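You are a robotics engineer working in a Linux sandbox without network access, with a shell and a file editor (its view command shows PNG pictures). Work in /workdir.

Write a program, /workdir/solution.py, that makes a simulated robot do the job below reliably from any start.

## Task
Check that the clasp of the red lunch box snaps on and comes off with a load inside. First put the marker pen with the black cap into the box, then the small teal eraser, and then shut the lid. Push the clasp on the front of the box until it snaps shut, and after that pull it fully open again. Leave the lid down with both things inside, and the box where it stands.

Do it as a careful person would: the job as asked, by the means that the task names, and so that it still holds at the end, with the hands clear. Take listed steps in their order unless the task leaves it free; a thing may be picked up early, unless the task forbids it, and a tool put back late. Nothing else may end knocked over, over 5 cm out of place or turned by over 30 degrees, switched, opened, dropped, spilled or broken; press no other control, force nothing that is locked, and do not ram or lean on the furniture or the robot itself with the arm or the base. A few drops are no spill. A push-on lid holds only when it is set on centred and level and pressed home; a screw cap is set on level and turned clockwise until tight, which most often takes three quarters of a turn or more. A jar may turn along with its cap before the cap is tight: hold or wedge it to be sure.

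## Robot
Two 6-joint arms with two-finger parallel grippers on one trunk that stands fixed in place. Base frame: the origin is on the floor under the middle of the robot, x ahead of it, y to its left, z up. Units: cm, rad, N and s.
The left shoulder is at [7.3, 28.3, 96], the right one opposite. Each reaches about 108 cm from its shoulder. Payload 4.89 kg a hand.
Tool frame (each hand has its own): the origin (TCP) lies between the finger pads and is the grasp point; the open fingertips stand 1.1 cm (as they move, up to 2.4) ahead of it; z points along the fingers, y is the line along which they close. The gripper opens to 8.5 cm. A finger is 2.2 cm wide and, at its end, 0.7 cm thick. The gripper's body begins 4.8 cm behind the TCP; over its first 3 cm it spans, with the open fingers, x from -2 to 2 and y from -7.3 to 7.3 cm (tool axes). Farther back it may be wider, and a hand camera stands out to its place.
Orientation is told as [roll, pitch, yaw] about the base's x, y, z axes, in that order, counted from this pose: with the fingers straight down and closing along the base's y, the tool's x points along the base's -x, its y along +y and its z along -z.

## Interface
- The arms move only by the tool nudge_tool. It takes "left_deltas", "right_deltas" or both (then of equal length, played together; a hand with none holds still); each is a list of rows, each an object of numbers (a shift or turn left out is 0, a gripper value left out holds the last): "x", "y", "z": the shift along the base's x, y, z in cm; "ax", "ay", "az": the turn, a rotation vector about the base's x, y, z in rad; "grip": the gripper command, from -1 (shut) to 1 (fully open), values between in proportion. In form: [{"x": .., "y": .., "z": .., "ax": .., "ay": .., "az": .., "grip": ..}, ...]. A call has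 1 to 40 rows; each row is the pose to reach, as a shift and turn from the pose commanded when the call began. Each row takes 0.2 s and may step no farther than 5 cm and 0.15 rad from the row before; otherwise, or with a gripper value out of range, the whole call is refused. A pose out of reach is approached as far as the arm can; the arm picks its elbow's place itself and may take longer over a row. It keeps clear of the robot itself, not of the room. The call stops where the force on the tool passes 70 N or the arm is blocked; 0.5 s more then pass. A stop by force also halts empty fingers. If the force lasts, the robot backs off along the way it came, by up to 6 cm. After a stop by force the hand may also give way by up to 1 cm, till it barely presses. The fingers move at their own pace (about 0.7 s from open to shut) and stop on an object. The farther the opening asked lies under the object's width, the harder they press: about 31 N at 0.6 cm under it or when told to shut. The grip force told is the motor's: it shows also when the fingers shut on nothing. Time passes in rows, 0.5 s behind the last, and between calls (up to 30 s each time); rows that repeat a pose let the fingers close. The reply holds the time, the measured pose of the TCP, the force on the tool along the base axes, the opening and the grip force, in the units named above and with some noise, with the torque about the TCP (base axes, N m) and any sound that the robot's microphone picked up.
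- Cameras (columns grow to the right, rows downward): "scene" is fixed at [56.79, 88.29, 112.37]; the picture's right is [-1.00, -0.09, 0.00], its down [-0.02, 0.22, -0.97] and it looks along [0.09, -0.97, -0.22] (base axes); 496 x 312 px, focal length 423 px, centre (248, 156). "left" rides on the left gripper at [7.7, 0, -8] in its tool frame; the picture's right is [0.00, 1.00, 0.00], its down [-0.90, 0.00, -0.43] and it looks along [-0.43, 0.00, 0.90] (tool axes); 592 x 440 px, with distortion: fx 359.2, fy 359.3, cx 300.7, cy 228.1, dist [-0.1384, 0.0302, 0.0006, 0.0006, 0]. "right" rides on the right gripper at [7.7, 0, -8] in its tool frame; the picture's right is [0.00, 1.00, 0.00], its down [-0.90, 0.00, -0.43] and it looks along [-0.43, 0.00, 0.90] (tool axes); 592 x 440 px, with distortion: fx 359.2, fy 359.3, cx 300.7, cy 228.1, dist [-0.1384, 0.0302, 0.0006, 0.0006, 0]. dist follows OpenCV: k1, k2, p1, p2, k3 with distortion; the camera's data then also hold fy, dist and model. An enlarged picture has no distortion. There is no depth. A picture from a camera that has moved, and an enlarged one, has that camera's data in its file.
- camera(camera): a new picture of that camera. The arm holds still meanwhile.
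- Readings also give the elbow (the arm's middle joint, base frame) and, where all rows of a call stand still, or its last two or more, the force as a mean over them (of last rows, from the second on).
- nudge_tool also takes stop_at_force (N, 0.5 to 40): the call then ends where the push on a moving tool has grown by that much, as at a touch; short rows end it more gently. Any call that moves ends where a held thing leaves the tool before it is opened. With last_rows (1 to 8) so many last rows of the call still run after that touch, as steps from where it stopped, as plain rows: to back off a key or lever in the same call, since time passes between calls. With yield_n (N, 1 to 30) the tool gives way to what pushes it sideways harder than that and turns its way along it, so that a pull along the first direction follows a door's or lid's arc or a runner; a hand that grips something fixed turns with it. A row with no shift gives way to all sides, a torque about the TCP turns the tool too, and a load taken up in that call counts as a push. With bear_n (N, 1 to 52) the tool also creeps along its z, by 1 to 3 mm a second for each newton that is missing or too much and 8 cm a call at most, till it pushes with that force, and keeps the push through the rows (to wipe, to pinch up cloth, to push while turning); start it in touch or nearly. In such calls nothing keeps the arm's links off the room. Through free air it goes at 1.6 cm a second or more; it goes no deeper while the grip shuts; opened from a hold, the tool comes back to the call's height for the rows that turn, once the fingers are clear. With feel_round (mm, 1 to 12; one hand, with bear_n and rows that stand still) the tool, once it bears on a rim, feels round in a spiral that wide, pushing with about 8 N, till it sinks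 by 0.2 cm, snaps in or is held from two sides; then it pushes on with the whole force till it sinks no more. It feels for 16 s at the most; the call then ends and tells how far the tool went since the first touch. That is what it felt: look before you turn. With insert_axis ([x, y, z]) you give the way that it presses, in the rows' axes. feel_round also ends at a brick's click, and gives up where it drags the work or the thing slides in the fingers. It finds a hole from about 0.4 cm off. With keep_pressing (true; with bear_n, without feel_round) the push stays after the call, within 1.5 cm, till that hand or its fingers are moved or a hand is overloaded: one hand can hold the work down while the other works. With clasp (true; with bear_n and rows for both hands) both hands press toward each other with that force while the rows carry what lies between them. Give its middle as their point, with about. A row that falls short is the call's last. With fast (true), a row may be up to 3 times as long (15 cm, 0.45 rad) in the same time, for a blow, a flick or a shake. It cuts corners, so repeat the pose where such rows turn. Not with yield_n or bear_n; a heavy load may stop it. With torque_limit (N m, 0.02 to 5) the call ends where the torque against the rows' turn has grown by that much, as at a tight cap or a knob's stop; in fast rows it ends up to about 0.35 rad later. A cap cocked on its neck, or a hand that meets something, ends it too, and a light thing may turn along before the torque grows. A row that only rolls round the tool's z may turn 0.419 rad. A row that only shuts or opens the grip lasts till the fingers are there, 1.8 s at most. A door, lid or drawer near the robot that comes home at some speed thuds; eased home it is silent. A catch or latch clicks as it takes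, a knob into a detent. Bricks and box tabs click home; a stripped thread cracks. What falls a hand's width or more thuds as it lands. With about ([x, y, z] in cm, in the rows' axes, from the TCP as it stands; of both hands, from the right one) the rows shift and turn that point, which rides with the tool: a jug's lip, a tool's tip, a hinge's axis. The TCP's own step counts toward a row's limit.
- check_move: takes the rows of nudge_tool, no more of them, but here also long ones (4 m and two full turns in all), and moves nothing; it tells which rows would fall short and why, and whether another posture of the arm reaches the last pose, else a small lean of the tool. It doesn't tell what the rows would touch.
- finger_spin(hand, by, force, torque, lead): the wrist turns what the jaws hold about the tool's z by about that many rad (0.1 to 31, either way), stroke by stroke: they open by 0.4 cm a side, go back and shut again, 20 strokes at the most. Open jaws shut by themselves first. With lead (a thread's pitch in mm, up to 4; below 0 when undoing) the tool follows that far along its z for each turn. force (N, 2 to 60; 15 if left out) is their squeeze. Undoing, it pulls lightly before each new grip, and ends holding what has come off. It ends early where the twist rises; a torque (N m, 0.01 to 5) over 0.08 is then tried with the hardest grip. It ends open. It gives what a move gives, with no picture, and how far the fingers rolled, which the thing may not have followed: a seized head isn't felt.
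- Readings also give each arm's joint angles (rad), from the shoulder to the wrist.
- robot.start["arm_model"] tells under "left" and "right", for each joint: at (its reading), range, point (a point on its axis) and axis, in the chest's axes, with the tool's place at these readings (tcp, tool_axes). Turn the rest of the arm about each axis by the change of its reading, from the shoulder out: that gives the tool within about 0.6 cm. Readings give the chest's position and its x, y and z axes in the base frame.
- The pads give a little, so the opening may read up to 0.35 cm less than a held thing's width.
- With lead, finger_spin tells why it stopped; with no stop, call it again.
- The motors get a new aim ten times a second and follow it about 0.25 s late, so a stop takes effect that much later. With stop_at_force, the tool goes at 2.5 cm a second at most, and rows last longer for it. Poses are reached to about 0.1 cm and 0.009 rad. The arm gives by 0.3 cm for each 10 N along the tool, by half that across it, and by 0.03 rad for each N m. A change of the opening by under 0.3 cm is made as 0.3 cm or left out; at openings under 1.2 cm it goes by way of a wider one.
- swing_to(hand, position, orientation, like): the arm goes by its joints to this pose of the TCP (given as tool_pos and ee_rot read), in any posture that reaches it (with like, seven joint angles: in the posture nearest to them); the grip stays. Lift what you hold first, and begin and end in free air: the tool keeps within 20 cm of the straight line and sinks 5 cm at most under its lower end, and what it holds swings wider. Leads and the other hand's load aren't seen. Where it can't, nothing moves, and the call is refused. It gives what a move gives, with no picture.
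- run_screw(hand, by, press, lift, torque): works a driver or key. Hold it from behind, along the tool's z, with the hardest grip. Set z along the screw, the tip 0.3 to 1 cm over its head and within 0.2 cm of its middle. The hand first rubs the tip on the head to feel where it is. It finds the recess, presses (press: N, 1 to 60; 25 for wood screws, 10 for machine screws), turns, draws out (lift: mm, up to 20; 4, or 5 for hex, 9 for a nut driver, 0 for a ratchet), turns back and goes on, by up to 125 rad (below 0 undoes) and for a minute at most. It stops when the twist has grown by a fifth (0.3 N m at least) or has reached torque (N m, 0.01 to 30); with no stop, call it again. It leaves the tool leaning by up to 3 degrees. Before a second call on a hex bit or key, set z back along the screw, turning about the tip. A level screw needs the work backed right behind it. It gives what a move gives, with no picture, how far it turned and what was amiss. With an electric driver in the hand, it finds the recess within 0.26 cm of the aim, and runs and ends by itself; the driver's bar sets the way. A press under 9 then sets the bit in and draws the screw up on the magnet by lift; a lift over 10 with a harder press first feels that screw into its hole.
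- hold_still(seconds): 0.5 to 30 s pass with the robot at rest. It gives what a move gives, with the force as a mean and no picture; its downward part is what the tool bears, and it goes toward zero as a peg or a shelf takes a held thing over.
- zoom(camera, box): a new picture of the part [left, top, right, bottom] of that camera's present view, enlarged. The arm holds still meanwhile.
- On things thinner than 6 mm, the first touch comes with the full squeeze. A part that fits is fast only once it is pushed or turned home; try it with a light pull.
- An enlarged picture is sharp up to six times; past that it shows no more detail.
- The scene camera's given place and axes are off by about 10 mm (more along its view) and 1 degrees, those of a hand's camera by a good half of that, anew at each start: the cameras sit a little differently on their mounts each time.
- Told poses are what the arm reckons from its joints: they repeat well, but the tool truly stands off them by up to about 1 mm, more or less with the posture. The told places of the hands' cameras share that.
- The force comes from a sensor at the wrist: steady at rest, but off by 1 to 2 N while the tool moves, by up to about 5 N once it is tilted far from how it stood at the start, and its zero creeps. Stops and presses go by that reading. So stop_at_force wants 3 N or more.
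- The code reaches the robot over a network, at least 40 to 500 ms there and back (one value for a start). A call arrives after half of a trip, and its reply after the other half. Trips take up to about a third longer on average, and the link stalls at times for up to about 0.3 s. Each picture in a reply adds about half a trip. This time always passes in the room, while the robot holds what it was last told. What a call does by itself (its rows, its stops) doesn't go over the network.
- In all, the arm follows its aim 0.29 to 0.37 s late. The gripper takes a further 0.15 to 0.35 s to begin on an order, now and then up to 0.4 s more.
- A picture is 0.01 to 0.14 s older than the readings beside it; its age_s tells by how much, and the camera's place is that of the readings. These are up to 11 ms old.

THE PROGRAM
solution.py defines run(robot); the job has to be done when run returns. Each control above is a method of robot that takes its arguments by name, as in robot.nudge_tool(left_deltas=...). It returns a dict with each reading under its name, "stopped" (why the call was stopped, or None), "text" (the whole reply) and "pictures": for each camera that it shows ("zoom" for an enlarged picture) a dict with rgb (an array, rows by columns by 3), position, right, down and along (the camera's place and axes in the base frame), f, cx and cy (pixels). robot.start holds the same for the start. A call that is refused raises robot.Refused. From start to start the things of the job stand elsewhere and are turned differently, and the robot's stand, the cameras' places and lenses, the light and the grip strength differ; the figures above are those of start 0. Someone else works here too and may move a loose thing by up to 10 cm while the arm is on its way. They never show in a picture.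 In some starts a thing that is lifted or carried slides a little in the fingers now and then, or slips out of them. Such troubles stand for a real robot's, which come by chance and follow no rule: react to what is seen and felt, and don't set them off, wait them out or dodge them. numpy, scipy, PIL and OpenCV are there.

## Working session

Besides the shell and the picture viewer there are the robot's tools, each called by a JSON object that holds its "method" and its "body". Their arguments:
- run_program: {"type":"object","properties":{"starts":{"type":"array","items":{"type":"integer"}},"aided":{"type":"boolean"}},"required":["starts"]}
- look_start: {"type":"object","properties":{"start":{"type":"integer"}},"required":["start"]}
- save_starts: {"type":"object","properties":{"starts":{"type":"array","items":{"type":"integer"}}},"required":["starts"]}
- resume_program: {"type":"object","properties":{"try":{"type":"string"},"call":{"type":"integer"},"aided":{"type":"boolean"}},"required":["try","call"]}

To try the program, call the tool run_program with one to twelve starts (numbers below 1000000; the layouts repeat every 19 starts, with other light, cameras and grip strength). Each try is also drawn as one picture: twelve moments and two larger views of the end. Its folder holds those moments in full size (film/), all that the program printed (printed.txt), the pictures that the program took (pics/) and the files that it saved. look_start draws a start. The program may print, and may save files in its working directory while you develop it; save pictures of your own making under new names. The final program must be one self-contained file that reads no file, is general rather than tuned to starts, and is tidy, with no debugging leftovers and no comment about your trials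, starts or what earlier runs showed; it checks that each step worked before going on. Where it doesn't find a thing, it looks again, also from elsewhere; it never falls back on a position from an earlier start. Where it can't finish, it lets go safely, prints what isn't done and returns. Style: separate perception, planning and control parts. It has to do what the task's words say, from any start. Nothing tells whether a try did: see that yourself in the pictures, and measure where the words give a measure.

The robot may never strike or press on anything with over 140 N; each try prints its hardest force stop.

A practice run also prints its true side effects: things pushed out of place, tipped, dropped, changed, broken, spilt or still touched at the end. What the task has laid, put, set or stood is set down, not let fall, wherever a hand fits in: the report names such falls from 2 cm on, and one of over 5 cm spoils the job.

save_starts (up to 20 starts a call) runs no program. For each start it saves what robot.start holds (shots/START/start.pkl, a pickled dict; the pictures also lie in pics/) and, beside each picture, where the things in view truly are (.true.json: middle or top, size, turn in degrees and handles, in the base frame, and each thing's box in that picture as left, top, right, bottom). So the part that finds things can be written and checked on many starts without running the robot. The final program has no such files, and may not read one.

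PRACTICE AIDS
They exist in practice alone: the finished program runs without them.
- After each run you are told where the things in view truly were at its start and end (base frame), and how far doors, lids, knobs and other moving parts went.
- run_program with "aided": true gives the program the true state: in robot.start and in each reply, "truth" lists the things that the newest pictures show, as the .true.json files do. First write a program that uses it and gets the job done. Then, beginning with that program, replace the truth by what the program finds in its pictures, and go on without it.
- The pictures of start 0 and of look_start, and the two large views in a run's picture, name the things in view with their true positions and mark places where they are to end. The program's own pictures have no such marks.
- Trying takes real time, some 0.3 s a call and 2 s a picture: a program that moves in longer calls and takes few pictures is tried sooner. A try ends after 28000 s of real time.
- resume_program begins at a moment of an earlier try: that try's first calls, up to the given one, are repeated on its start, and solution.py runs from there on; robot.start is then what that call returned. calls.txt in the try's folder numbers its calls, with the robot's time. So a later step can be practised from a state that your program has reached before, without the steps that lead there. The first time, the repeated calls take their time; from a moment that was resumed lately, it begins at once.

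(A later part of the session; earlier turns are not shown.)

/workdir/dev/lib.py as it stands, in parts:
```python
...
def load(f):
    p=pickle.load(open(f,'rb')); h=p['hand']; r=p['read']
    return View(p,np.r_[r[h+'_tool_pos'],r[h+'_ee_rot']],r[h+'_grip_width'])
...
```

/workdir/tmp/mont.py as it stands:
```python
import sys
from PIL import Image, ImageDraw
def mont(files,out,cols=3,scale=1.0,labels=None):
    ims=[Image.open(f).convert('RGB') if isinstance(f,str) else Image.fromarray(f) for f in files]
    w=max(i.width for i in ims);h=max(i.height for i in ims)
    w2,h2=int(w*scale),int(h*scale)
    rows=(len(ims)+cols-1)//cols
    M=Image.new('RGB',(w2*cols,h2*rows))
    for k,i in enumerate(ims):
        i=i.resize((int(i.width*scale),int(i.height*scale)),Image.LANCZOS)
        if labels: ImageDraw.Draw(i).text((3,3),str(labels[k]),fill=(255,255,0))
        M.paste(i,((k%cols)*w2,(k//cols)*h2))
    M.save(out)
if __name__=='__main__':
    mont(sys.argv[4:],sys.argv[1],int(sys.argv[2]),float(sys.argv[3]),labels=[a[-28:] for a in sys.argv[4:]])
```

{"method": "run_program", "body": {"starts": [65,66,67,68,69,70,71,72,73,74,75,76], "aided": true}}

```text
start 65: the program ran to its end; ended at 242 s after 106 calls; force stops 0; side effects: none; picture: runs/022_start65/film.png
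truly, at the start (base frame, cm): marker pen middle [76.6, -16.6, 76.9], turned 167.0 degrees; lunch box middle [73.1, 30.7, 78.1], turned -84.0 degrees; eraser middle [89.7, 4.2, 76.6], turned 73.0 degrees; lunch box lid middle [84.2, 31.9, 87.0], turned to 105.0 degrees (shut 0.0, open 105.0); lunch box clasp middle [64.5, 29.7, 78.8], turned to 70.1 degrees (shut 0.0, open 80.0)
truly, at the end (base frame, cm): marker pen middle [75.2, 31.4, 77.3], turned 97.0 degrees; lunch box middle [73.1, 30.7, 78.1], turned -83.0 degrees; eraser middle [70.9, 30.1, 77.0], turned 96.0 degrees; lunch box lid middle [72.9, 30.6, 82.7], turned to -0.0 degrees (shut 0.0, open 105.0); lunch box clasp middle [64.5, 29.7, 78.5], turned to 80.0 degrees (shut 0.0, open 80.0)
truly, parts that move: lunch box lid turns from 0 (shut) to 105 (open) degrees: 105 at the start, -0 to 105 on the way, -0 at the end; lunch box clasp turns from 0 (shut) to 80 (open) degrees: 70.1 at the start, -0 to 80 on the way, 80 at the end; near front hook tab turns from 90 (shut) to 0 (open) degrees: 20 at the start, 20 to 20 on the way, 20 at the end; near end wall turns from 90 (shut) to 0 (open) degrees: 38 at the start, 32 to 38 on the way, 32 at the end; near lid corner tab turns from 90 (shut) to 0 (open) degrees: 41.9 at the start, 0 to 41.9 on the way, 0 at the end; near lid side flap turns from 90 (shut) to 0 (open) degrees: 31.9 at the start, 31.9 to 31.9 on the way, 31.9 at the end; near back hook tab turns from 90 (shut) to 0 (open) degrees: 62 at the start, 62 to 62 on the way, 62 at the end; front wall turns from 90 (shut) to 0 (open) degrees: 52 at the start, -0.1 to 52 on the way, -0.1 at the end
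Done: both things are in the box, the lid is down, and the clasp snapped shut and is open again.

start 66: the program ran to its end; ended at 244 s after 111 calls; force stops 0; side effects: none; picture: runs/022_start66/film.png
truly, at the start (base frame, cm): marker pen middle [73.0, -13.0, 76.9], turned -69.0 degrees; lunch box middle [66.4, 29.6, 78.1], turned -81.0 degrees; eraser middle [82.6, 4.7, 76.6], turned 98.0 degrees; lunch box lid middle [77.5, 31.3, 87.0], turned to 105.0 degrees (shut 0.0, open 105.0); lunch box clasp middle [57.8, 28.2, 78.8], turned to 70.1 degrees (shut 0.0, open 80.0)
truly, at the end (base frame, cm): marker pen middle [68.3, 30.2, 77.3], turned -81.0 degrees; lunch box middle [66.3, 29.5, 78.1], turned -81.0 degrees; eraser middle [64.2, 28.8, 77.0], turned 98.0 degrees; lunch box lid middle [66.0, 29.5, 82.7], turned to -0.0 degrees (shut 0.0, open 105.0); lunch box clasp middle [57.7, 28.1, 78.5], turned to 80.0 degrees (shut 0.0, open 80.0)
truly, parts that move: lunch box lid turns from 0 (shut) to 105 (open) degrees: 105 at the start, -0 to 105 on the way, -0 at the end; lunch box clasp turns from 0 (shut) to 80 (open) degrees: 70.1 at the start, -0 to 80 on the way, 80 at the end; near front hook tab turns from 90 (shut) to 0 (open) degrees: 20 at the start, 20 to 36 on the way, 36 at the end; near end wall turns from 90 (shut) to 0 (open) degrees: 38 at the start, 38 to 38 on the way, 38 at the end; near lid corner tab turns from 90 (shut) to 0 (open) degrees: 41.9 at the start, 41.9 to 41.9 on the way, 41.9 at the end; near lid side flap turns from 90 (shut) to 0 (open) degrees: 31.9 at the start, 31.9 to 31.9 on the way, 31.9 at the end; near back hook tab turns from 90 (shut) to 0 (open) degrees: 62 at the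 start, 62 to 62 on the way, 62 at the end; near lid corner tab turns from 90 (shut) to 0 (open) degrees: 41.9 at the start, 41.9 to 41.9 on the way, 41.9 at the end
Done: both things are in the box, the lid is down, and the clasp snapped shut and is open again.

start 67: the program ran to its end; ended at 293 s after 121 calls; force stops 0; side effects: none; picture: runs/022_start67/film.png
truly, at the start (base frame, cm): marker pen middle [80.0, -11.9, 76.9], turned 89.0 degrees; lunch box middle [74.0, 28.4, 78.1], turned -82.0 degrees; eraser middle [64.7, -12.9, 76.6], turned -65.0 degrees; lunch box lid middle [85.1, 29.9, 87.0], turned to 105.0 degrees (shut 0.0, open 105.0); lunch box clasp middle [65.4, 27.2, 78.8], turned to 70.1 degrees (shut 0.0, open 80.0)
truly, at the end (base frame, cm): marker pen middle [76.2, 28.2, 77.3], turned 98.0 degrees; lunch box middle [74.0, 28.4, 78.1], turned -82.0 degrees; eraser middle [71.8, 28.5, 77.0], turned -82.0 degrees; lunch box lid middle [73.8, 28.3, 82.7], turned to -0.0 degrees (shut 0.0, open 105.0); lunch box clasp middle [65.4, 27.2, 78.5], turned to 80.0 degrees (shut 0.0, open 80.0)
truly, parts that move: lunch box lid turns from 0 (shut) to 105 (open) degrees: 105 at the start, -0 to 105 on the way, -0 at the end; lunch box clasp turns from 0 (shut) to 80 (open) degrees: 70.1 at the start, -0 to 80 on the way, 80 at the end; near lid corner tab turns from 90 (shut) to 0 (open) degrees: 41.9 at the start, 41.9 to 41.9 on the way, 41.9 at the end; near front hook tab turns from 90 (shut) to 0 (open) degrees: 20 at the start, 18 to 20 on the way, 18 at the end; near end wall turns from 90 (shut) to 0 (open) degrees: 38 at the start, 38 to 38 on the way, 38 at the end; near back hook tab turns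 from 90 (shut) to 0 (open) degrees: 62 at the start, 62 to 62 on the way, 62 at the end; near lid side flap turns from 90 (shut) to 0 (open) degrees: 31.9 at the start, 31.9 to 31.9 on the way, 31.9 at the end; front wall turns from 90 (shut) to 0 (open) degrees: 52 at the start, 52 to 52 on the way, 52 at the end
Done: both things are in the box, the lid is down, and the clasp snapped shut and is open again.

start 68: the program ran to its end; ended at 348 s after 149 calls; force stops 0; side effects: none; picture: runs/022_start68/film.png
truly, at the start (base frame, cm): marker pen middle [76.6, -16.5, 76.9], turned 84.0 degrees; lunch box middle [70.0, 20.0, 78.1], turned -90.0 degrees; eraser middle [61.8, -12.3, 76.6], turned 70.0 degrees; lunch box lid middle [81.2, 20.0, 87.0], turned to 105.0 degrees (shut 0.0, open 105.0); lunch box clasp middle [61.3, 20.0, 78.8], turned to 70.1 degrees (shut 0.0, open 80.0)
truly, at the end (base frame, cm): marker pen middle [72.2, 20.2, 77.3], turned 90.0 degrees; lunch box middle [70.1, 20.0, 78.1], turned -90.0 degrees; eraser middle [67.9, 19.8, 77.0], turned 90.0 degrees; lunch box lid middle [69.8, 20.0, 82.7], turned to -0.0 degrees (shut 0.0, open 105.0); lunch box clasp middle [61.4, 20.0, 78.5], turned to 80.0 degrees (shut 0.0, open 80.0)
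truly, parts that move: lunch box lid turns from 0 (shut) to 105 (open) degrees: 105 at the start, -0 to 105 on the way, -0 at the end; lunch box clasp turns from 0 (shut) to 80 (open) degrees: 70.1 at the start, -0 to 80 on the way, 80 at the end; near front hook tab turns from 90 (shut) to 0 (open) degrees: 20 at the start, 20 to 36 on the way, 36 at the end; near lid corner tab turns from 90 (shut) to 0 (open) degrees: 41.9 at the start, 41.9 to 41.9 on the way, 41.9 at the end; near lid side flap turns from 90 (shut) to 0 (open) degrees: 31.9 at the start, 31.9 to 31.9 on the way, 31.9 at the end; near end wall turns from 90 (shut) to 0 (open) degrees: 38 at the start, 38 to 38 on the way, 38 at the end; near back hook tab turns from 90 (shut) to 0 (open) degrees: 62 at the start, 62 to 62 on the way, 62 at the end; near lid corner tab turns from 90 (shut) to 0 (open) degrees: 41.9 at the start, 41.9 to 41.9 on the way, 41.9 at the end
Done: both things are in the box, the lid is down, and the clasp snapped shut and is open again.

start 69: the program ran to its end; ended at 266 s after 108 calls; force stops 0; side effects: none; picture: runs/022_start69/film.png
truly, at the start (base frame, cm): marker pen middle [79.4, -11.1, 76.9], turned -40.0 degrees; lunch box middle [77.8, 22.2, 78.1], turned -91.0 degrees; eraser middle [87.5, -0.2, 76.6], turned 137.0 degrees; lunch box lid middle [89.0, 22.0, 87.0], turned to 105.0 degrees (shut 0.0, open 105.0); lunch box clasp middle [69.1, 22.3, 78.8], turned to 70.1 degrees (shut 0.0, open 80.0)
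truly, at the end (base frame, cm): marker pen middle [79.7, 21.8, 77.3], turned -90.0 degrees; lunch box middle [77.8, 22.2, 78.1], turned -91.0 degrees; eraser middle [75.5, 21.9, 77.0], turned 90.0 degrees; lunch box lid middle [77.5, 22.2, 82.7], turned to -0.0 degrees (shut 0.0, open 105.0); lunch box clasp middle [69.1, 22.3, 78.5], turned to 80.0 degrees (shut 0.0, open 80.0)
truly, parts that move: lunch box lid turns from 0 (shut) to 105 (open) degrees: 105 at the start, -0 to 105 on the way, -0 at the end; lunch box clasp turns from 0 (shut) to 80 (open) degrees: 70.1 at the start, -0 to 80 on the way, 80 at the end; near lid corner tab turns from 90 (shut) to 0 (open) degrees: 41.9 at the start, 41.9 to 41.9 on the way, 41.9 at the end; near lid side flap turns from 90 (shut) to 0 (open) degrees: 31.9 at the start, 31.9 to 31.9 on the way, 31.9 at the end; near end wall turns from 90 (shut) to 0 (open) degrees: 38 at the start, 38 to 38 on the way, 38 at the end; near front hook tab turns from 90 (shut) to 0 (open) degrees: 20 at the start, 20 to 20 on the way, 20 at the end; near back hook tab turns from 90 (shut) to 0 (open) degrees: 62 at the start, 62 to 62 on the way, 62 at the end; front wall turns from 90 (shut) to 0 (open) degrees: 52 at the start, 13 to 52 on the way, 13 at the end
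Done: both things are in the box, the lid is down, and the clasp snapped shut and is open again.

start 70: the program ran to its end; ended at 294 s after 111 calls; force stops 0; side effects: none; picture: runs/022_start70/film.png
truly, at the start (base frame, cm): marker pen middle [83.0, -20.0, 76.9], turned -90.0 degrees; lunch box middle [76.0, 14.5, 78.1], turned -90.0 degrees; eraser middle [78.0, -24.7, 76.6], turned 89.0 degrees; lunch box lid middle [87.2, 14.6, 87.0], turned to 105.0 degrees (shut 0.0, open 105.0); lunch box clasp middle [67.3, 14.4, 78.8], turned to 70.1 degrees (shut 0.0, open 80.0); far lid corner tab middle [95.6, 50.9, 76.2], turned to -0.0 degrees (shut 90.0, open 0.0); near front hook tab middle [96.6, 51.5, 77.3], turned to -0.0 degrees (shut 90.0, open 0.0); far lid corner tab middle [95.1, 52.4, 76.1], turned to 0.0 degrees (shut 90.0, open 0.0); far lid corner tab middle [96.9, 51.5, 76.3], turned to 0.0 degrees (shut 90.0, open 0.0)
truly, at the end (base frame, cm): marker pen middle [78.0, 15.0, 77.3], turned -89.0 degrees; lunch box middle [76.0, 14.5, 78.1], turned -89.0 degrees; eraser middle [73.7, 14.1, 77.0], turned 91.0 degrees; lunch box lid middle [75.7, 14.5, 82.7], turned to -0.0 degrees (shut 0.0, open 105.0); lunch box clasp middle [67.3, 14.4, 78.5], turned to 80.0 degrees (shut 0.0, open 80.0)
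truly, parts that move: lunch box lid turns from 0 (shut) to 105 (open) degrees: 105 at the start, -0 to 105 on the way, -0 at the end; lunch box clasp turns from 0 (shut) to 80 (open) degrees: 70.1 at the start, -0 to 80 on the way, 80 at the end; far lid corner tab turns from 90 (shut) to 0 (open) degrees: -0 at the start, -0 to -0 on the way, -0 at the end; near front hook tab turns from 90 (shut) to 0 (open) degrees: -0 at the start, -0 to 36 on the way, 36 at the end; far lid corner tab turns from 90 (shut) to 0 (open) degrees: 0 at the start, 0 to 0 on the way, 0 at the end; far lid corner tab turns from 90 (shut) to 0 (open) degrees: 0 at the start, 0 to 0 on the way, 0 at the end; near front hook tab turns from 90 (shut) to 0 (open) degrees: -0 at the start, -0 to -0 on the way, -0 at the end; far lid corner tab turns from 90 (shut) to 0 (open) degrees: 0 at the start, 0 to 0 on the way, 0 at the end
Done: both things are in the box, the lid is down, and the clasp snapped shut and is open again.

start 71: the program ran to its end; ended at 260 s after 110 calls; force stops 0; side effects: none; picture: runs/022_start71/film.png
truly, at the start (base frame, cm): marker pen middle [78.0, -15.0, 76.9], turned -90.0 degrees; lunch box middle [71.7, 20.4, 78.1], turned -101.0 degrees; eraser middle [72.6, -22.1, 76.6], turned -57.0 degrees; lunch box lid middle [82.7, 18.2, 87.0], turned to 105.0 degrees (shut 0.0, open 105.0); lunch box clasp middle [63.2, 22.1, 78.8], turned to 70.1 degrees (shut 0.0, open 80.0)
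truly, at the end (base frame, cm): marker pen middle [73.6, 20.1, 77.3], turned -102.0 degrees; lunch box middle [71.7, 20.4, 78.1], turned -101.0 degrees; eraser middle [69.0, 18.6, 77.0], turned -102.0 degrees; lunch box lid middle [71.4, 20.4, 82.7], turned to -0.0 degrees (shut 0.0, open 105.0); lunch box clasp middle [63.2, 22.1, 78.5], turned to 80.0 degrees (shut 0.0, open 80.0)
truly, parts that move: lunch box lid turns from 0 (shut) to 105 (open) degrees: 105 at the start, -0 to 105 on the way, -0 at the end; lunch box clasp turns from 0 (shut) to 80 (open) degrees: 70.1 at the start, -0 to 80 on the way, 80 at the end; near front hook tab turns from 90 (shut) to 0 (open) degrees: 20 at the start, 20 to 36 on the way, 36 at the end; near lid corner tab turns from 90 (shut) to 0 (open) degrees: 41.9 at the start, 41.9 to 41.9 on the way, 41.9 at the end; near lid side flap turns from 90 (shut) to 0 (open) degrees: 31.9 at the start, 31.9 to 31.9 on the way, 31.9 at the end; near end wall turns from 90 (shut) to 0 (open) degrees: 38 at the start, 38 to 38 on the way, 38 at the end; near back hook tab turns from 90 (shut) to 0 (open) degrees: 62 at the start, 62 to 62 on the way, 62 at the end; front wall turns from 90 (shut) to 0 (open) degrees: 52 at the start, -0.1 to 52 on the way, -0.1 at the end
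Done: both things are in the box, the lid is down, and the clasp snapped shut and is open again.

start 72: the program ran to its end; ended at 254 s after 113 calls; force stops 0; side effects: none; picture: runs/022_start72/film.png
truly, at the start (base frame, cm): marker pen middle [74.9, -8.0, 76.9], turned -178.0 degrees; lunch box middle [69.6, 17.7, 78.2], turned -88.0 degrees; eraser middle [87.0, -4.0, 76.6], turned 67.0 degrees; lunch box lid middle [80.8, 18.0, 87.0], turned to 105.0 degrees (shut 0.0, open 105.0); lunch box clasp middle [60.9, 17.4, 78.8], turned to 70.1 degrees (shut 0.0, open 80.0)
truly, at the end (base frame, cm): marker pen middle [71.5, 18.0, 77.3], turned -89.0 degrees; lunch box middle [69.7, 17.7, 78.2], turned -88.0 degrees; eraser middle [67.4, 17.7, 77.0], turned 91.0 degrees; lunch box lid middle [69.4, 17.7, 82.7], turned to -0.0 degrees (shut 0.0, open 105.0); lunch box clasp middle [61.0, 17.5, 78.5], turned to 80.0 degrees (shut 0.0, open 80.0)
truly, parts that move: lunch box lid turns from 0 (shut) to 105 (open) degrees: 105 at the start, -0 to 105 on the way, -0 at the end; lunch box clasp turns from 0 (shut) to 80 (open) degrees: 70.1 at the start, -0 to 80 on the way, 80 at the end; near back hook tab turns from 90 (shut) to 0 (open) degrees: 62 at the start, 62 to 62 on the way, 62 at the end; near lid side flap turns from 90 (shut) to 0 (open) degrees: 31.9 at the start, 31.9 to 31.9 on the way, 31.9 at the end; near end wall turns from 90 (shut) to 0 (open) degrees: 38 at the start, 38 to 38 on the way, 38 at the end; near lid corner tab turns from 90 (shut) to 0 (open) degrees: 41.9 at the start, 41.9 to 41.9 on the way, 41.9 at the end; near front hook tab turns from 90 (shut) to 0 (open) degrees: 20 at the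 start, 20 to 20 on the way, 20 at the end; front wall turns from 90 (shut) to 0 (open) degrees: 52 at the start, -0.1 to 52 on the way, 52 at the end
Done: both things are in the box, the lid is down, and the clasp snapped shut and is open again.

start 73: the program ran to its end; ended at 277 s after 110 calls; force stops 0; side effects: none; picture: runs/022_start73/film.png
truly, at the start (base frame, cm): marker pen middle [83.9, -14.1, 76.9], turned 88.0 degrees; lunch box middle [74.8, 25.1, 78.1], turned -101.0 degrees; eraser middle [70.4, -14.3, 76.6], turned -167.0 degrees; lunch box lid middle [85.8, 22.9, 87.0], turned to 105.0 degrees (shut 0.0, open 105.0); lunch box clasp middle [66.3, 26.8, 78.8], turned to 70.1 degrees (shut 0.0, open 80.0)
truly, at the end (base frame, cm): marker pen middle [76.8, 24.2, 77.3], turned 79.0 degrees; lunch box middle [74.8, 25.1, 78.1], turned -101.0 degrees; eraser middle [72.5, 25.6, 77.0], turned -101.0 degrees; lunch box lid middle [74.6, 25.1, 82.7], turned to -0.0 degrees (shut 0.0, open 105.0); lunch box clasp middle [66.3, 26.8, 78.5], turned to 80.0 degrees (shut 0.0, open 80.0)
truly, parts that move: lunch box lid turns from 0 (shut) to 105 (open) degrees: 105 at the start, -0 to 105 on the way, -0 at the end; lunch box clasp turns from 0 (shut) to 80 (open) degrees: 70.1 at the start, -0 to 80 on the way, 80 at the end; near front hook tab turns from 90 (shut) to 0 (open) degrees: 20 at the start, 20 to 36 on the way, 36 at the end; near lid corner tab turns from 90 (shut) to 0 (open) degrees: 41.9 at the start, 41.9 to 41.9 on the way, 41.9 at the end; near end wall turns from 90 (shut) to 0 (open) degrees: 38 at the start, 38 to 38 on the way, 38 at the end; near lid side flap turns from 90 (shut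) to 0 (open) degrees: 31.9 at the start, 31.9 to 31.9 on the way, 31.9 at the end; near back hook tab turns from 90 (shut) to 0 (open) degrees: 62 at the start, 62 to 62 on the way, 62 at the end; front wall turns from 90 (shut) to 0 (open) degrees: 52 at the start, -0.1 to 52 on the way, -0.1 at the end
Done: both things are in the box, the lid is down, and the clasp snapped shut and is open again.

start 74: the program ran to its end; ended at 279 s after 110 calls; force stops 0; side effects: none; picture: runs/022_start74/film.png
truly, at the start (base frame, cm): marker pen middle [73.6, -21.1, 76.9], turned -151.0 degrees; lunch box middle [64.6, 12.0, 78.1], turned -77.0 degrees; eraser middle [61.7, -28.0, 76.6], turned -132.0 degrees; lunch box lid middle [75.5, 14.5, 87.0], turned to 105.0 degrees (shut 0.0, open 105.0); lunch box clasp middle [56.1, 10.1, 78.8], turned to 70.1 degrees (shut 0.0, open 80.0)
truly, at the end (base frame, cm): marker pen middle [66.4, 12.7, 77.3], turned -78.0 degrees; lunch box middle [64.6, 12.0, 78.1], turned -77.0 degrees; eraser middle [62.4, 11.7, 77.0], turned -77.0 degrees; lunch box lid middle [64.4, 11.9, 82.7], turned to -0.0 degrees (shut 0.0, open 105.0); lunch box clasp middle [56.2, 10.1, 78.5], turned to 80.0 degrees (shut 0.0, open 80.0)
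truly, parts that move: lunch box lid turns from 0 (shut) to 105 (open) degrees: 105 at the start, -0 to 105 on the way, -0 at the end; lunch box clasp turns from 0 (shut) to 80 (open) degrees: 70.1 at the start, -0 to 80 on the way, 80 at the end; near front hook tab turns from 90 (shut) to 0 (open) degrees: 20 at the start, 20 to 36 on the way, 20 at the end; near end wall turns from 90 (shut) to 0 (open) degrees: 38 at the start, 38 to 38 on the way, 38 at the end; near lid corner tab turns from 90 (shut) to 0 (open) degrees: 41.9 at the start, 41.9 to 41.9 on the way, 41.9 at the end; near lid side flap turns from 90 (shut) to 0 (open) degrees: 31.9 at the start, 31.9 to 31.9 on the way, 31.9 at the end; near back hook tab turns from 90 (shut) to 0 (open) degrees: 62 at the start, 62 to 62 on the way, 62 at the end; near lid corner tab turns from 90 (shut) to 0 (open) degrees: 41.9 at the start, 41.9 to 41.9 on the way, 41.9 at the end
Done: both things are in the box, the lid is down, and the clasp snapped shut and is open again.

start 75: the program ran to its end; ended at 337 s after 138 calls; force stops 0; side effects: none; picture: runs/022_start75/film.png
truly, at the start (base frame, cm): marker pen middle [76.6, -16.7, 76.9], turned 176.0 degrees; lunch box middle [66.9, 23.8, 78.1], turned -94.0 degrees; eraser middle [82.2, 11.6, 76.6], turned 61.0 degrees; lunch box lid middle [78.1, 23.1, 87.0], turned to 105.0 degrees (shut 0.0, open 105.0); lunch box clasp middle [58.2, 24.3, 78.8], turned to 70.1 degrees (shut 0.0, open 80.0)
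truly, at the end (base frame, cm): marker pen middle [68.7, 23.1, 77.3], turned -94.0 degrees; lunch box middle [66.9, 23.8, 78.1], turned -94.0 degrees; eraser middle [64.5, 23.9, 77.0], turned 87.0 degrees; lunch box lid middle [66.7, 23.8, 82.7], turned to -0.0 degrees (shut 0.0, open 105.0); lunch box clasp middle [58.3, 24.4, 78.5], turned to 80.0 degrees (shut 0.0, open 80.0)
truly, parts that move: lunch box lid turns from 0 (shut) to 105 (open) degrees: 105 at the start, -0 to 105 on the way, -0 at the end; lunch box clasp turns from 0 (shut) to 80 (open) degrees: 70.1 at the start, -0 to 80 on the way, 80 at the end; near front hook tab turns from 90 (shut) to 0 (open) degrees: 20 at the start, 20 to 36 on the way, 36 at the end; near lid corner tab turns from 90 (shut) to 0 (open) degrees: 41.9 at the start, 41.9 to 41.9 on the way, 41.9 at the end; near lid side flap turns from 90 (shut) to 0 (open) degrees: 31.9 at the start, 31.9 to 31.9 on the way, 31.9 at the end; near back hook tab turns from 90 (shut) to 0 (open) degrees: 62 at the start, 62 to 62 on the way, 62 at the end; near end wall turns from 90 (shut) to 0 (open) degrees: 38 at the start, 38 to 38 on the way, 38 at the end; front wall turns from 90 (shut) to 0 (open) degrees: 52 at the start, -0.1 to 52 on the way, -0.1 at the end
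Done: both things are in the box, the lid is down, and the clasp snapped shut and is open again.

start 76: the program ran to its end; ended at 316 s after 153 calls; force stops 0; side effects: none; picture: runs/022_start76/film.png
truly, at the start (base frame, cm): marker pen middle [83.6, -9.1, 76.9], turned 56.0 degrees; lunch box middle [76.1, 21.5, 78.1], turned -100.0 degrees; eraser middle [68.1, -13.6, 76.6], turned 170.0 degrees; lunch box lid middle [87.1, 19.5, 87.0], turned to 105.0 degrees (shut 0.0, open 105.0); lunch box clasp middle [67.5, 23.1, 78.8], turned to 70.1 degrees (shut 0.0, open 80.0)
truly, at the end (base frame, cm): marker pen middle [78.2, 20.4, 77.3], turned 80.0 degrees; lunch box middle [76.2, 21.5, 78.1], turned -100.0 degrees; eraser middle [73.9, 21.9, 77.0], turned -101.0 degrees; lunch box lid middle [75.9, 21.5, 82.7], turned to -0.0 degrees (shut 0.0, open 105.0); lunch box clasp middle [67.6, 23.1, 78.5], turned to 80.0 degrees (shut 0.0, open 80.0)
truly, parts that move: lunch box lid turns from 0 (shut) to 105 (open) degrees: 105 at the start, -0 to 105 on the way, -0 at the end; lunch box clasp turns from 0 (shut) to 80 (open) degrees: 70.1 at the start, -0 to 80 on the way, 80 at the end; near front hook tab turns from 90 (shut) to 0 (open) degrees: 20 at the start, -0 to 36 on the way, 36 at the end; near lid side flap turns from 90 (shut) to 0 (open) degrees: 31.9 at the start, 31.9 to 31.9 on the way, 31.9 at the end; near lid corner tab turns from 90 (shut) to 0 (open) degrees: 41.9 at the start, 41.9 to 41.9 on the way, 41.9 at the end; near back hook tab turns from 90 (shut) to 0 (open) degrees: 62 at the start, 62 to 62 on the way, 62 at the end; near end wall turns from 90 (shut) to 0 (open) degrees: 38 at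 the start, 38 to 38 on the way, 38 at the end; front wall turns from 90 (shut) to 0 (open) degrees: 52 at the start, 13 to 52 on the way, 13 at the end
Done: both things are in the box, the lid is down, and the clasp snapped shut and is open again.
```

```bash
cd /workdir && python dev/events.py '022*'; cat dev/lg.sh; cat dev/events.py
```

```text
022_start65 push 8 pull 8 
022_start66 push 13 pull 17 
022_start67 push 9 pull 7 27:move<lay_dow mar SLIP [-2.9, 8.6, -3.1] tilt0 tcpz84
022_start68 push 14 pull 17 
022_start69 push 4 pull 10 
022_start70 push 6 pull 9 
022_start71 push 11 pull 14 
022_start72 push 18 pull 16 
022_start73 push 5 pull 8 
022_start74 push 14 pull 20 
022_start75 push 15 pull 11 
022_start76 push 16 pull 17 
#!/bin/sh
# lg.sh run first last [width]: compact log between call numbers
awk -v a=$2 -v b=$3 '{if($1+0>0)n=$1+0; if(n>=a&&n<=b)print}' runs/$1/log.txt | sed -E 's/ t[0-9]+ / /; s/ g [0-9.]+//; s/, / /g; s/stopped in row ([0-9]+) \([a-z]+ hand\): (.{22}).*/STOP\1 \2/; s/array//g; s/np.float64//; s/  +/ /g' | cut -c1-${4:-210}
"""events.py run-glob: slips, moved things, clasp forces"""
import sys,glob,re,numpy as np
for d in sorted(sum((glob.glob('/workdir/runs/'+g) for g in sys.argv[1:]),[]),key=lambda d:(d.split('_')[0],int(d.split('start')[-1]))):
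    pos={}; ev=[]; push=pull=0; w=9
    for l in open(d+'/log.txt'):
        m=re.match(r'(\d+) t\d+ (\S+) ([lr]) (\d+) \[([^]]*)\] F \[([^]]*)\] w (\S+)',l)
        n=l.split()[0] if l.strip() else ''
        held=bool(m) and 0.5<float(m[7])<2.7 and ' g ' in l
        for k,c,y,t in re.findall(r'(mar|era|lun)=\(\[([^]]*)\], (\S+), (\d+)\)',l):
            c=np.array(eval(c)); 
            if k in pos and m and not held and np.linalg.norm(c-pos[k])>1.0: ev.append(f"{n}:{m[2].split('<')[0]}<{m[2].split('<')[1][:7]} {k} {'SLIP' if 'left the tool' in l else 'moved'} {np.round(c-pos[k],1).tolist()} tilt{t} tcpz{eval(m[5])[2]:.0f}")
            pos[k]=c
        if m:
            F=eval(m[6])
            if 'snap_clasp' in m[2] and 'hold_box' not in m[2] and 'open_clasp' not in m[2]: push=max(push,-F[0])
            if '_off' in m[2] and 'feel' not in m[2]: pull=max(pull,F[0])
        if 'Traceback' in l or 'NO ROUTE' in l or 'the hardest' in l and not any('hardest' in e for e in ev): ev.append(n+' '+('hardest' if 'hardest' in l else l[:30].strip()))
    print(d.split('/')[-1],f'push {push:.0f} pull {pull:.0f}','; '.join(ev))
```

```bash
cd /workdir && for s in 68 75 76; do echo == $s; awk '{print $3}' runs/022_start$s/log.txt | grep -v '^v[0-9]' | grep '<' | sed 's/^[a-z_]*<//' | uniq -c | awk '{printf "%s×%s ", $2, $1}'; echo; done
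```

```text
== 68
survey_table<survey×2 travel<rest×1 views_of<survey×3 travel<rest×1 views_of<survey×3 travel<rest×1 approach<put_in×1 pick_up<put_in×5 lay_down<put_in×6 travel<rest×1 approach<put_in×1 pick_up<put_in×5 lay_down<put_in×6 views_of<inspect_box×1 travel<shut_lid×1 shut_lid×4 travel<rest×2 views_of<inspect_box×1 travel<hold_box×2 hold_box<shut_lid×1 press<hold_box×2 lean<hold_box×5 raise_clasp<snap_clasp×2 snap_clasp×4 feel_clasp<open_clasp×1 press<feel_clasp×4 feel_clasp<open_clasp×1 pinch_off<open_clasp×11 release_box<open_clasp×3 travel<rest×1 views_of<inspect_box×1 travel<hold_box×2 hold_box<raise_clasp×1 press<hold_box×3 lean<hold_box×5 raise_clasp<open_clasp×2 feel_clasp<open_clasp×1 press<feel_clasp×4 feel_clasp<open_clasp×1 thumb_off<open_clasp×1 press<thumb_off×4 lean<thumb_off×8 thumb_off<open_clasp×3 lay_clasp_open<open_clasp×2 press<lay_clasp_open×2 lay_clasp_open<open_clasp×1 release_box<open_clasp×3 travel<rest×1 views_of<inspect_box×1 set_down<clear_hands×1 clear_hands×2 
== 75
survey_table<survey×2 travel<rest×1 views_of<survey×3 travel<rest×1 views_of<survey×3 travel<rest×1 approach<put_in×1 pick_up<put_in×5 lay_down<put_in×5 approach<put_in×3 pick_up<put_in×5 set_down<pick_up×1 pick_up<put_in×1 travel<rest×2 views_of<sweep×1 travel<rest×1 approach<put_in×1 travel<rest×1 views_of<sweep×1 travel<rest×1 approach<put_in×1 travel<rest×1 views_of<sweep×1 travel<rest×1 approach<put_in×1 pick_up<put_in×5 lay_down<put_in×5 travel<rest×2 views_of<sweep×1 views_of<inspect_box×1 travel<shut_lid×1 shut_lid×4 travel<rest×2 views_of<inspect_box×1 travel<hold_box×2 hold_box<shut_lid×1 press<hold_box×2 lean<hold_box×5 raise_clasp<snap_clasp×2 snap_clasp×5 feel_clasp<open_clasp×1 press<feel_clasp×4 feel_clasp<open_clasp×1 pinch_off<open_clasp×12 lay_clasp_open<open_clasp×2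 press<lay_clasp_open×2 lay_clasp_open<open_clasp×1 release_box<open_clasp×3 travel<rest×1 views_of<inspect_box×1 set_down<clear_hands×1 clear_hands×2 
== 76
survey_table<survey×2 travel<rest×1 views_of<survey×3 travel<rest×1 views_of<survey×3 travel<rest×1 approach<put_in×1 pick_up<put_in×5 lay_down<put_in×5 travel<rest×1 approach<put_in×2 pick_up<put_in×5 lay_down<put_in×6 views_of<inspect_box×1 travel<shut_lid×1 shut_lid×4 travel<rest×2 views_of<inspect_box×1 travel<hold_box×2 hold_box<shut_lid×1 press<hold_box×2 lean<hold_box×6 raise_clasp<snap_clasp×2 snap_clasp×6 feel_clasp<open_clasp×1 press<feel_clasp×4 feel_clasp<open_clasp×1 pinch_off<open_clasp×11 release_box<open_clasp×3 travel<rest×1 views_of<inspect_box×1 travel<hold_box×2 hold_box<raise_clasp×1 press<hold_box×2 lean<hold_box×6 raise_clasp<open_clasp×2 feel_clasp<open_clasp×1 press<feel_clasp×4 feel_clasp<open_clasp×1 thumb_off<open_clasp×1 press<thumb_off×4 lean<thumb_off×9 thumb_off<open_clasp×3 lay_clasp_open<open_clasp×2 press<lay_clasp_open×2 lay_clasp_open<open_clasp×1 release_box<open_clasp×3 travel<rest×1 views_of<inspect_box×1 set_down<clear_hands×1 clear_hands×2 
```

```bash
cd /workdir && dev/lg.sh 022_start75 28 80 230
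```

```text
28 camera right 
 * measure_box ('v028r' None) 0.1s
29 feel<lay_down<put_in r 24 [68.81 23.24 79.17] F [0.2 -0.5 1.0] w 1.68 mar=([68.7 23.1 77.3] -93.0 1) lun=([66.9 23.8 78.2] -94.0 0) STOP21 the force on the tool 
30 set_opening<lay_down<put_in r 1 [68.81 23.23 79.16] F [0.1 -0.3 0.6] w 2.87 mar=([68.7 23.1 77.3] -93.0 0)
31 move<lay_down<put_in r 7 [68.79 23.2 85.15] F [-0.1 0.1 -0.4] w 2.87 
32 move<lay_down<put_in r 7 [68.67 20.98 89.9] F [-0.6 -0.1 -0.3] w 4.35 
33 camera right 
 * find_item ('v033r' 'marker pen' ('err' ([ 0.19 0.81 -0.38]) -0.7) 1.86) 0.2s
 * find_item ('v033r' 'marker pen' ('err' ([0.16 0.51 0.02]) -0.7) 1.85) 0.0s
 * sight_item ('inside' True) 0.2s
 * plan_transfer (('right' ([ 0. 45. -121.]) ([ -12. 44. -102.]) ([-2.3 -0. 1. ]) (11.3)),) 0.6s
34 move<approach<put_in r 16 [68.9 11.63 90.23] F [0.7 0.1 0.0] w 4.35 
35 move<approach<put_in r 16 [69.08 2.29 90.57] F [0.4 -0.5 -0.2] w 4.35 
36 move<approach<put_in r 13 [77.62 3.55 85.73] F [-0.5 0.0 0.8] w 4.35 
37 camera right 
 * find_item ('v037r' 'eraser' ('err' ([0.13 0.18 0.02]) -1.5) 1.96) 0.0s
 * sight_item ('inside' False) 0.0s
38 move<pick_up<put_in r 2 [78.26 4.94 83.67] F [-1.3 -0.6 0.6] w 4.35 
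39 feel<pick_up<put_in r 30 [81.03 9.56 78.34] F [-0.7 -0.2 1.4] w 4.35 STOP29 the force on the tool 
40 move<pick_up<put_in r 4 [80.72 9.2 78.64] F [-0.5 -0.1 0.0] w 4.35 
41 set_opening<pick_up<put_in r 1 [80.72 9.2 78.65] F [-0.4 0.3 0.1] w 2.19 era=([82.2 11.6 76.6] 60.0 0)
42 move<pick_up<put_in r 5 [80.78 9.13 81.61] F [-0.3 -0.1 -0.3] w 0.0 era=([82.1 11.3 76.6] 57.0 0) STOP5 the held thing left th
43 set_opening<set_down<pick_up r 1 [80.77 9.14 81.63] F [-0.4 -0.1 -0.4] w 3.2 
44 move<pick_up<put_in r 6 [78.95 6.08 85.11] F [-0.4 -0.2 0.1] w 3.2 
45 move<travel<rest r 17 [55.15 -26.62 104.77] F [0.4 0.2 0.0] w 3.2 
46 move<travel<rest r 9 [43.96 -42.02 114.05] F [0.5 0.2 0.4] w 3.2 
47 move<views_of<sweep l 17 [81.62 11.74 97.4] F [-0.4 0.4 -0.3] w 8.52 
48 camera left 
 * find_item ('v048l' 'eraser' ('err' ([ 0.1 0.03 -0. ]) -3.1) 1.9) 0.0s
 * sight_item ('inside' False) 0.0s
 * plan_transfer (('right' ([ -0. -34. 54.]) ([ 10. -34. 81.]) ([-2.3 -0. 1. ]) (10.6)),) 0.7s
49 move<travel<rest l 16 [44.01 42.02 114.0] F [0.1 0.1 -0.4] w 8.52 
50 move<approach<put_in r 20 [77.23 4.58 87.08] F [-0.6 -0.8 0.6] w 4.4 
51 camera right 
 * find_item ('v051r' 'eraser' None 0.0) 0.0s
52 move<travel<rest r 20 [43.97 -42.05 114.02] F [0.0 0.4 0.5] w 4.4 
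53 move<views_of<sweep l 16 [81.49 11.38 97.4] F [-0.3 0.0 0.0] w 8.52 
54 camera left 
 * find_item ('v054l' 'eraser' ('err' ([ 0.07 0.01 -0. ]) -1.5) 1.9) 0.0s
 * sight_item ('inside' False) 0.0s
 * plan_transfer (('right' ([ -0. -34. 56.]) ([ 10. -34. 81.]) ([-2.3 -0. 1. ]) (9.8)),) 0.6s
55 move<travel<rest l 16 [43.96 42.04 114.0] F [0.1 -0.1 -0.7] w 8.52 
56 move<approach<put_in r 20 [77.45 4.48 87.07] F [-0.8 -0.4 0.3] w 4.4 
57 camera right 
 * find_item ('v057r' 'eraser' None 0.0) 0.0s
58 move<travel<rest r 20 [43.97 -42.02 113.99] F [0.2 0.2 0.5] w 4.4 
59 move<views_of<sweep l 16 [81.49 11.34 97.42] F [-0.6 0.1 -0.3] w 8.52 
60 camera left 
 * find_item ('v060l' 'eraser' ('err' ([ 0.07 0.04 -0. ]) 0.2) 1.88) 0.0s
 * sight_item ('inside' False) 0.0s
 * plan_transfer (('right' ([ 0. -34. 57.]) ([ 10. -34. 81.]) ([-2.3 -0. 1. ]) (9.2)),) 1.0s
61 move<travel<rest l 16 [43.94 42.03 113.99] F [0.0 0.1 0.0] w 8.52 
62 move<approach<put_in r 20 [77.58 4.33 87.07] F [-1.1 -0.1 1.0] w 4.4 
63 move<pick_up<put_in r 2 [78.56 5.73 84.67] F [-0.5 -0.9 0.7] w 4.4 
64 feel<pick_up<put_in r 30 [80.87 9.21 78.45] F [-0.4 -0.2 1.6] w 4.4 STOP28 the force on the tool 
65 move<pick_up<put_in r 4 [80.64 8.98 78.81] F [-0.1 -0.3 0.7] w 4.4 
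66 set_opening<pick_up<put_in r 1 [80.64 8.98 78.81] F [-0.4 -0.3 0.7] w 2.19 era=([82.2 11.3 76.6] 58.0 0)
67 move<pick_up<put_in r 4 [80.68 8.99 81.78] F [-0.4 0.1 0.1] w 2.19 era=([82.2 11.3 79.6] 58.0 0)
68 move<lay_down<put_in r 22 [64.51 21.08 85.44] F [0.3 -0.9 -0.8] w 2.19 era=([64.3 23.8 83.2] 87.0 9)
69 camera right era=([64.4 23.8 83.2] 87.0 9)
 * measure_box ('v069r' None) 0.1s
70 feel<lay_down<put_in r 24 [64.59 21.11 79.32] F [0.5 -0.8 1.2] w 2.19 lun=([66.9 23.8 78.1] -94.0 0) era=([64.4 23.9 77.1] 87.0 8) STOP22 the force on the tool 
71 set_opening<lay_down<put_in r 1 [64.59 21.11 79.32] F [0.6 -0.6 0.3] w 3.4 era=([64.5 23.9 77.0] 88.0 0)
72 move<lay_down<put_in r 7 [64.52 21.05 85.33] F [-0.1 -0.4 -1.0] w 3.4 
73 move<lay_down<put_in r 3 [65.63 14.88 88.37] F [0.3 -0.7 -0.1] w 4.4 
74 camera right 
 * find_item ('v074r' 'eraser' None 0.0) 0.0s
75 move<travel<rest r 17 [46.25 -35.95 111.28] F [0.1 0.6 0.2] w 4.4 
76 move<travel<rest r 3 [44.03 -41.96 114.01] F [0.1 0.1 0.4] w 4.4 
77 move<views_of<sweep l 12 [63.9 21.11 100.08] F [-0.4 0.4 -0.2] w 8.52 
78 camera left 
 * find_item ('v078l' 'eraser' ('err' ([ 0.1 0.07 -0.39]) -1.3) 1.96) 0.0s
 * find_item ('v078l' 'eraser' ('err' ([0.01 0.06 0.01]) -1.3) 1.96) 0.0s
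 * sight_item ('inside' True) 0.0s
79 move<views_of<inspect_box l 3 [62.78 24.03 104.2] F [0.1 0.0 -0.6] w 8.52 
80 camera left 
 * measure_box ('v080l' ('err' ([-0.16 -0.02 -0.42 0. ]))) 0.1s
 * find_item ('v080l' 'marker pen' ('err' ([ 0.25 -0.07 -0.39]) -1.2) 1.93) 0.3s
 * find_item ('v080l' 'marker pen' ('err' ([ 0.07 -0.06 0.01]) -1.2) 1.9) 0.1s
 * sight_item ('inside' True) 0.3s
 * find_item ('v080l' 'eraser' ('err' ([ 0.1 -0.03 -0.39]) -0.8) 1.93) 0.0s
 * find_item ('v080l' 'eraser' ('err' ([-0.01 -0. 0.01]) -1.9) 1.95) 0.0s
 * sight_item ('inside' True) 0.0s
```

```bash
cd /workdir && dev/lg.sh 022_start67 20 50 230
```

```text
20 move<approach<put_in l 10 [79.93 -9.46 88.52] F [0.4 0.4 -0.1] w 4.49 
21 camera left 
 * find_item ('v021l' 'marker pen' ('err' ([-0.11 0.16 -0.01]) -0.3) 1.81) 0.2s
 * sight_item ('inside' False) 0.2s
22 move<pick_up<put_in l 2 [79.89 -9.89 85.63] F [0.1 0.3 0.4] w 4.49 
23 feel<pick_up<put_in l 30 [79.88 -11.45 78.5] F [0.0 0.2 0.2] w 4.49 STOP27 the force on the tool 
24 move<pick_up<put_in l 4 [79.88 -11.43 78.84] F [0.0 0.4 -0.2] w 4.49 
25 set_opening<pick_up<put_in l 1 [79.88 -11.42 78.85] F [0.3 0.7 0.0] w 1.68 
26 move<pick_up<put_in l 5 [79.88 -11.31 81.89] F [0.4 0.7 -0.9] w 1.68 mar=([80.0 -11.8 80.0] 89.0 0)
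27 move<lay_down<put_in l 24 [75.67 1.45 84.31] F [0.5 0.7 -0.1] w 0.0 mar=([77.1 -3.2 76.9] 93.0 0) STOP8 the held thing left th
28 set_opening<set_down<lay_down l 1 [75.67 1.45 84.32] F [0.4 0.5 0.1] w 3.19 
29 move<lay_down<put_in l 7 [75.64 1.46 90.36] F [0.8 0.6 -0.2] w 3.19 
30 move<lay_down<put_in l 3 [75.45 3.79 95.02] F [0.2 -0.1 -0.1] w 4.39 
31 camera left 
 * find_item ('v031l' 'marker pen' ('err' ([-0.12 -0. 0.13]) 0.3) 1.9) 0.1s
 * sight_item ('inside' False) 0.1s
 * plan_transfer (('left' ([ 0. 0. 93.]) ([ 0. 0. 98.]) ([2. 0. 1.3]) (0.4)),) 0.0s
32 move<approach<put_in l 4 [76.98 -3.24 88.63] F [0.3 0.6 -0.1] w 4.39 
33 camera left 
 * find_item ('v033l' 'marker pen' ('err' ([-0.16 0.33 0.13]) -0.0) 1.89) 0.1s
 * sight_item ('inside' False) 0.1s
34 move<pick_up<put_in l 3 [76.98 -2.86 85.65] F [0.5 -0.1 0.8] w 4.39 
35 feel<pick_up<put_in l 30 [76.98 -2.9 78.31] F [0.9 -0.2 1.0] w 4.39 STOP28 the force on the tool 
36 move<pick_up<put_in l 4 [76.96 -2.91 78.68] F [0.7 0.0 -0.1] w 4.39 
37 set_opening<pick_up<put_in l 1 [76.92 -2.88 78.67] F [0.6 -0.1 0.1] w 1.63 mar=([77.0 -3.2 76.9] 93.0 0)
38 move<pick_up<put_in l 5 [76.91 -2.88 81.72] F [0.5 -0.1 -0.1] w 1.63 mar=([77.0 -3.2 79.9] 93.0 0)
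39 move<lay_down<put_in l 19 [76.1 28.57 85.17] F [0.5 -0.3 0.1] w 1.63 mar=([76.2 28.3 83.4] 98.0 1)
40 camera left 
 * measure_box ('v040l' None) 0.1s
41 feel<lay_down<put_in l 24 [76.12 28.57 79.07] F [0.8 0.0 1.0] w 1.63 mar=([76.2 28.2 77.3] 98.0 1) lun=([74.0 28.4 78.2] -82.0 0) STOP22 the force on the tool 
42 set_opening<lay_down<put_in l 1 [76.12 28.57 79.07] F [0.6 0.1 0.2] w 2.93 mar=([76.2 28.2 77.3] 98.0 0)
43 move<lay_down<put_in l 7 [76.07 28.59 85.04] F [0.2 0.0 0.0] w 2.93 
44 move<lay_down<put_in l 7 [76.21 28.6 90.09] F [0.5 0.1 0.5] w 4.44 
45 camera left 
 * find_item ('v045l' 'marker pen' ('err' ([-0.21 0.45 -0.3 ]) -0.5) 1.57) 0.2s
 * find_item ('v045l' 'marker pen' ('err' ([-0.18 0.31 0.1 ]) -0.5) 1.6) 0.0s
 * sight_item ('inside' True) 0.2s
 * plan_transfer (('left' ([ 0. 0. -64.]) ([ 0. 0. -82.]) ([-2.3 0. 1. ]) (0.2)),) 0.0s
46 move<approach<put_in l 16 [68.57 0.75 89.11] F [0.4 0.2 0.6] w 4.44 
47 move<approach<put_in l 9 [64.71 -13.16 88.52] F [0.8 0.4 0.3] w 4.44 
48 camera left 
 * find_item ('v048l' 'eraser' ('err' ([ 0.24 -0.41 0.1 ]) 0.6) 1.98) 0.0s
 * sight_item ('inside' False) 0.0s
49 move<pick_up<put_in l 2 [64.99 -13.31 85.67] F [1.0 0.1 0.3] w 4.44 
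50 feel<pick_up<put_in l 30 [64.99 -13.32 78.3] F [1.1 0.1 0.5] w 4.44 STOP28 the force on the tool 
```

```bash
cd /workdir && cat dev/lib.py | head -60; python - <<'E'
import pickle, numpy as np
from PIL import Image
ims=[pickle.load(open(f'runs/022_start75/{t}.pkl','rb'))['picture']['rgb'] for t in ('v051r','v074r')]
Image.fromarray(np.hstack(ims).astype('uint8')).save('tmp/a.png')
E
```

```text
import glob,pickle,sys,time,json
sys.path.insert(0,'/workdir/tmp')
from mont import mont
exec(''.join(open(f).read() for f in sorted(glob.glob('/workdir/src/[0-9]*.py'))))
np.set_printoptions(suppress=True,linewidth=220,precision=2)
def load(f):
    p=pickle.load(open(f,'rb')); h=p['hand']; r=p['read']
    return View(p,np.r_[r[h+'_tool_pos'],r[h+'_ee_rot']],r[h+'_grip_width'])
def startview(S,h): return View(S['pictures'][h],np.r_[S[h+'_tool_pos'],S[h+'_ee_rot']],8.5)
def truths(s):
    return {t['name']:t for t in json.load(open(f'/workdir/shots/{s%19}/pics/000_scene.true.json'))['things']}
def truebox(T,table=76.):
    ax=T['lunch box lid']['axis']
    return Box(*T['lunch box']['centre'][:2],table,float(np.arctan2(-ax[0],ax[1])),deg(T['lunch box lid']['now']),deg(T.get('lunch box clasp',{'now':70})['now']))
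def berr(b,t): return None if b is None else np.array([b.x-t.x,b.y-t.y,np.degrees(b.yaw-t.yaw),np.degrees(b.lid-t.lid)])
def runview(run,tag):
    p=pickle.load(open(f'/workdir/runs/{run}/{tag}.pkl','rb')); v=View(p['picture'],p['pose'],p['opening']); v.set_mount(p['mount']); v.truth=p['truth']; v.who=p['who']; v.side=p['side']; return v
def runarms(run):
    st=pickle.load(open(f'/workdir/runs/{run}/start.pkl','rb')); return [Arm(st,s) for s in('left','right')]
```

View /workdir/tmp/a.png

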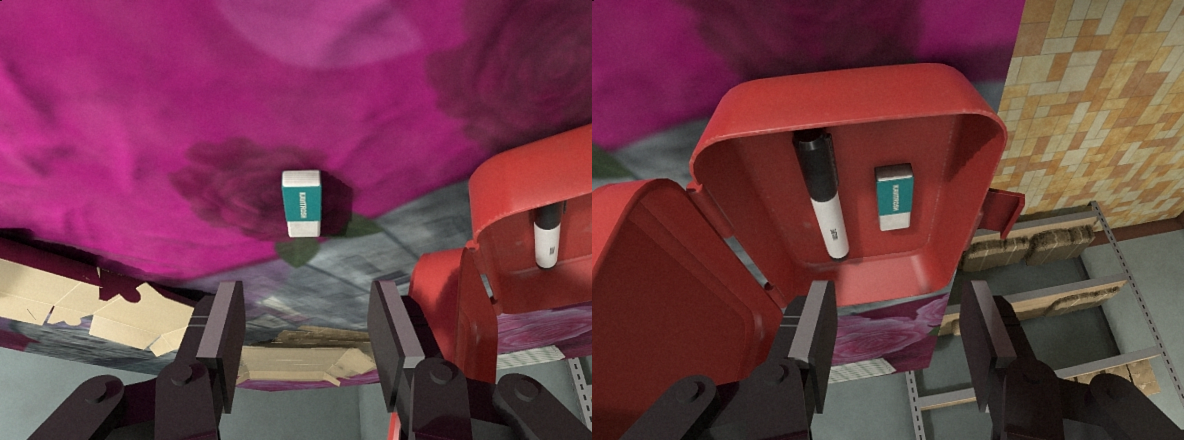

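```bash
cd /workdir && cat dev/t_items.py; ls runs | sed 's/_start.*//' | uniq -c
```

```text
"""item detector on all saved views of aided runs"""
exec(open('/workdir/dev/lib.py').read())
from multiprocessing import Pool
def one(f):
    run,tag=f.split('/')[-2],f.split('/')[-1][:-4]
    v=runview(run,tag); out=[]
    if not np.any(v.told_origin!=v.origin) or 'lunch box' not in v.truth or 'lunch box lid' not in v.truth: return out
    if v.truth['lunch box lid']['now']<100: return out
    for K in(MARKER,ERASER):
        t=v.truth.get(K.name)
        if not t or t['centre'][2]>77.6 or t.get('tilt',0)>5 and K is ERASER: continue
        c=np.array(t['centre']); it0=Item(K,c,deg(t['yaw']))
        px=v.pixels(v.slopes(it0.spine(1))); fr=v.free(); H,W=fr.shape
        if not all(25<x<W-25 and 25<y<H-25 and fr[int(y),int(x)] for x,y in px): continue
        inbox=c[2]-76-K.height/2>0.2
        it,su=find_item(v,K,76+0.4*inbox,c+[3,-2,0],14)
        e=None if it is None else np.r_[((it.centre-c)@turn(z=deg(t['yaw'])))[:2],np.degrees(wrap(it.yaw-deg(t['yaw'])))]
        out.append((run,tag,K.name,inbox,v.who,su,e))
    return out
fs=sorted(sum((glob.glob(f'/workdir/runs/{g}/v*.pkl') for g in sys.argv[1:]),[]))
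with Pool(2) as p: R=sum(p.map(one,fs),[])
for name in('marker pen','eraser'):
  for inbox in(False,True):
    r=[x for x in R if x[2]==name and x[3]==inbox]; E=np.array([x[6] for x in r if x[6] is not None])
    print(name,'inbox' if inbox else 'table',len(r),'missed',len(r)-len(E),'|err| pct50/95/100',np.percentile(np.abs(E),[50,95,100],axis=0).T.round(2).tolist(),'sure min/5%',np.percentile([x[5] for x in r if x[6] is not None],[0,5]))
    for x in r:
        if x[6] is None or norm(x[6][:2])>0.8 or abs(x[6][2])>6: print('   ',x[0],x[1],x[4][:30],round(x[5],2),x[6])
      1 002
      1 003
      1 004
      1 005
      3 006
      1 007
     12 008
      2 009
      2 010
      1 011
      6 012
      1 013
      1 014
     12 015
      1 016
      1 017
      1 018
     12 019
      1 020
      8 021
     12 022
```

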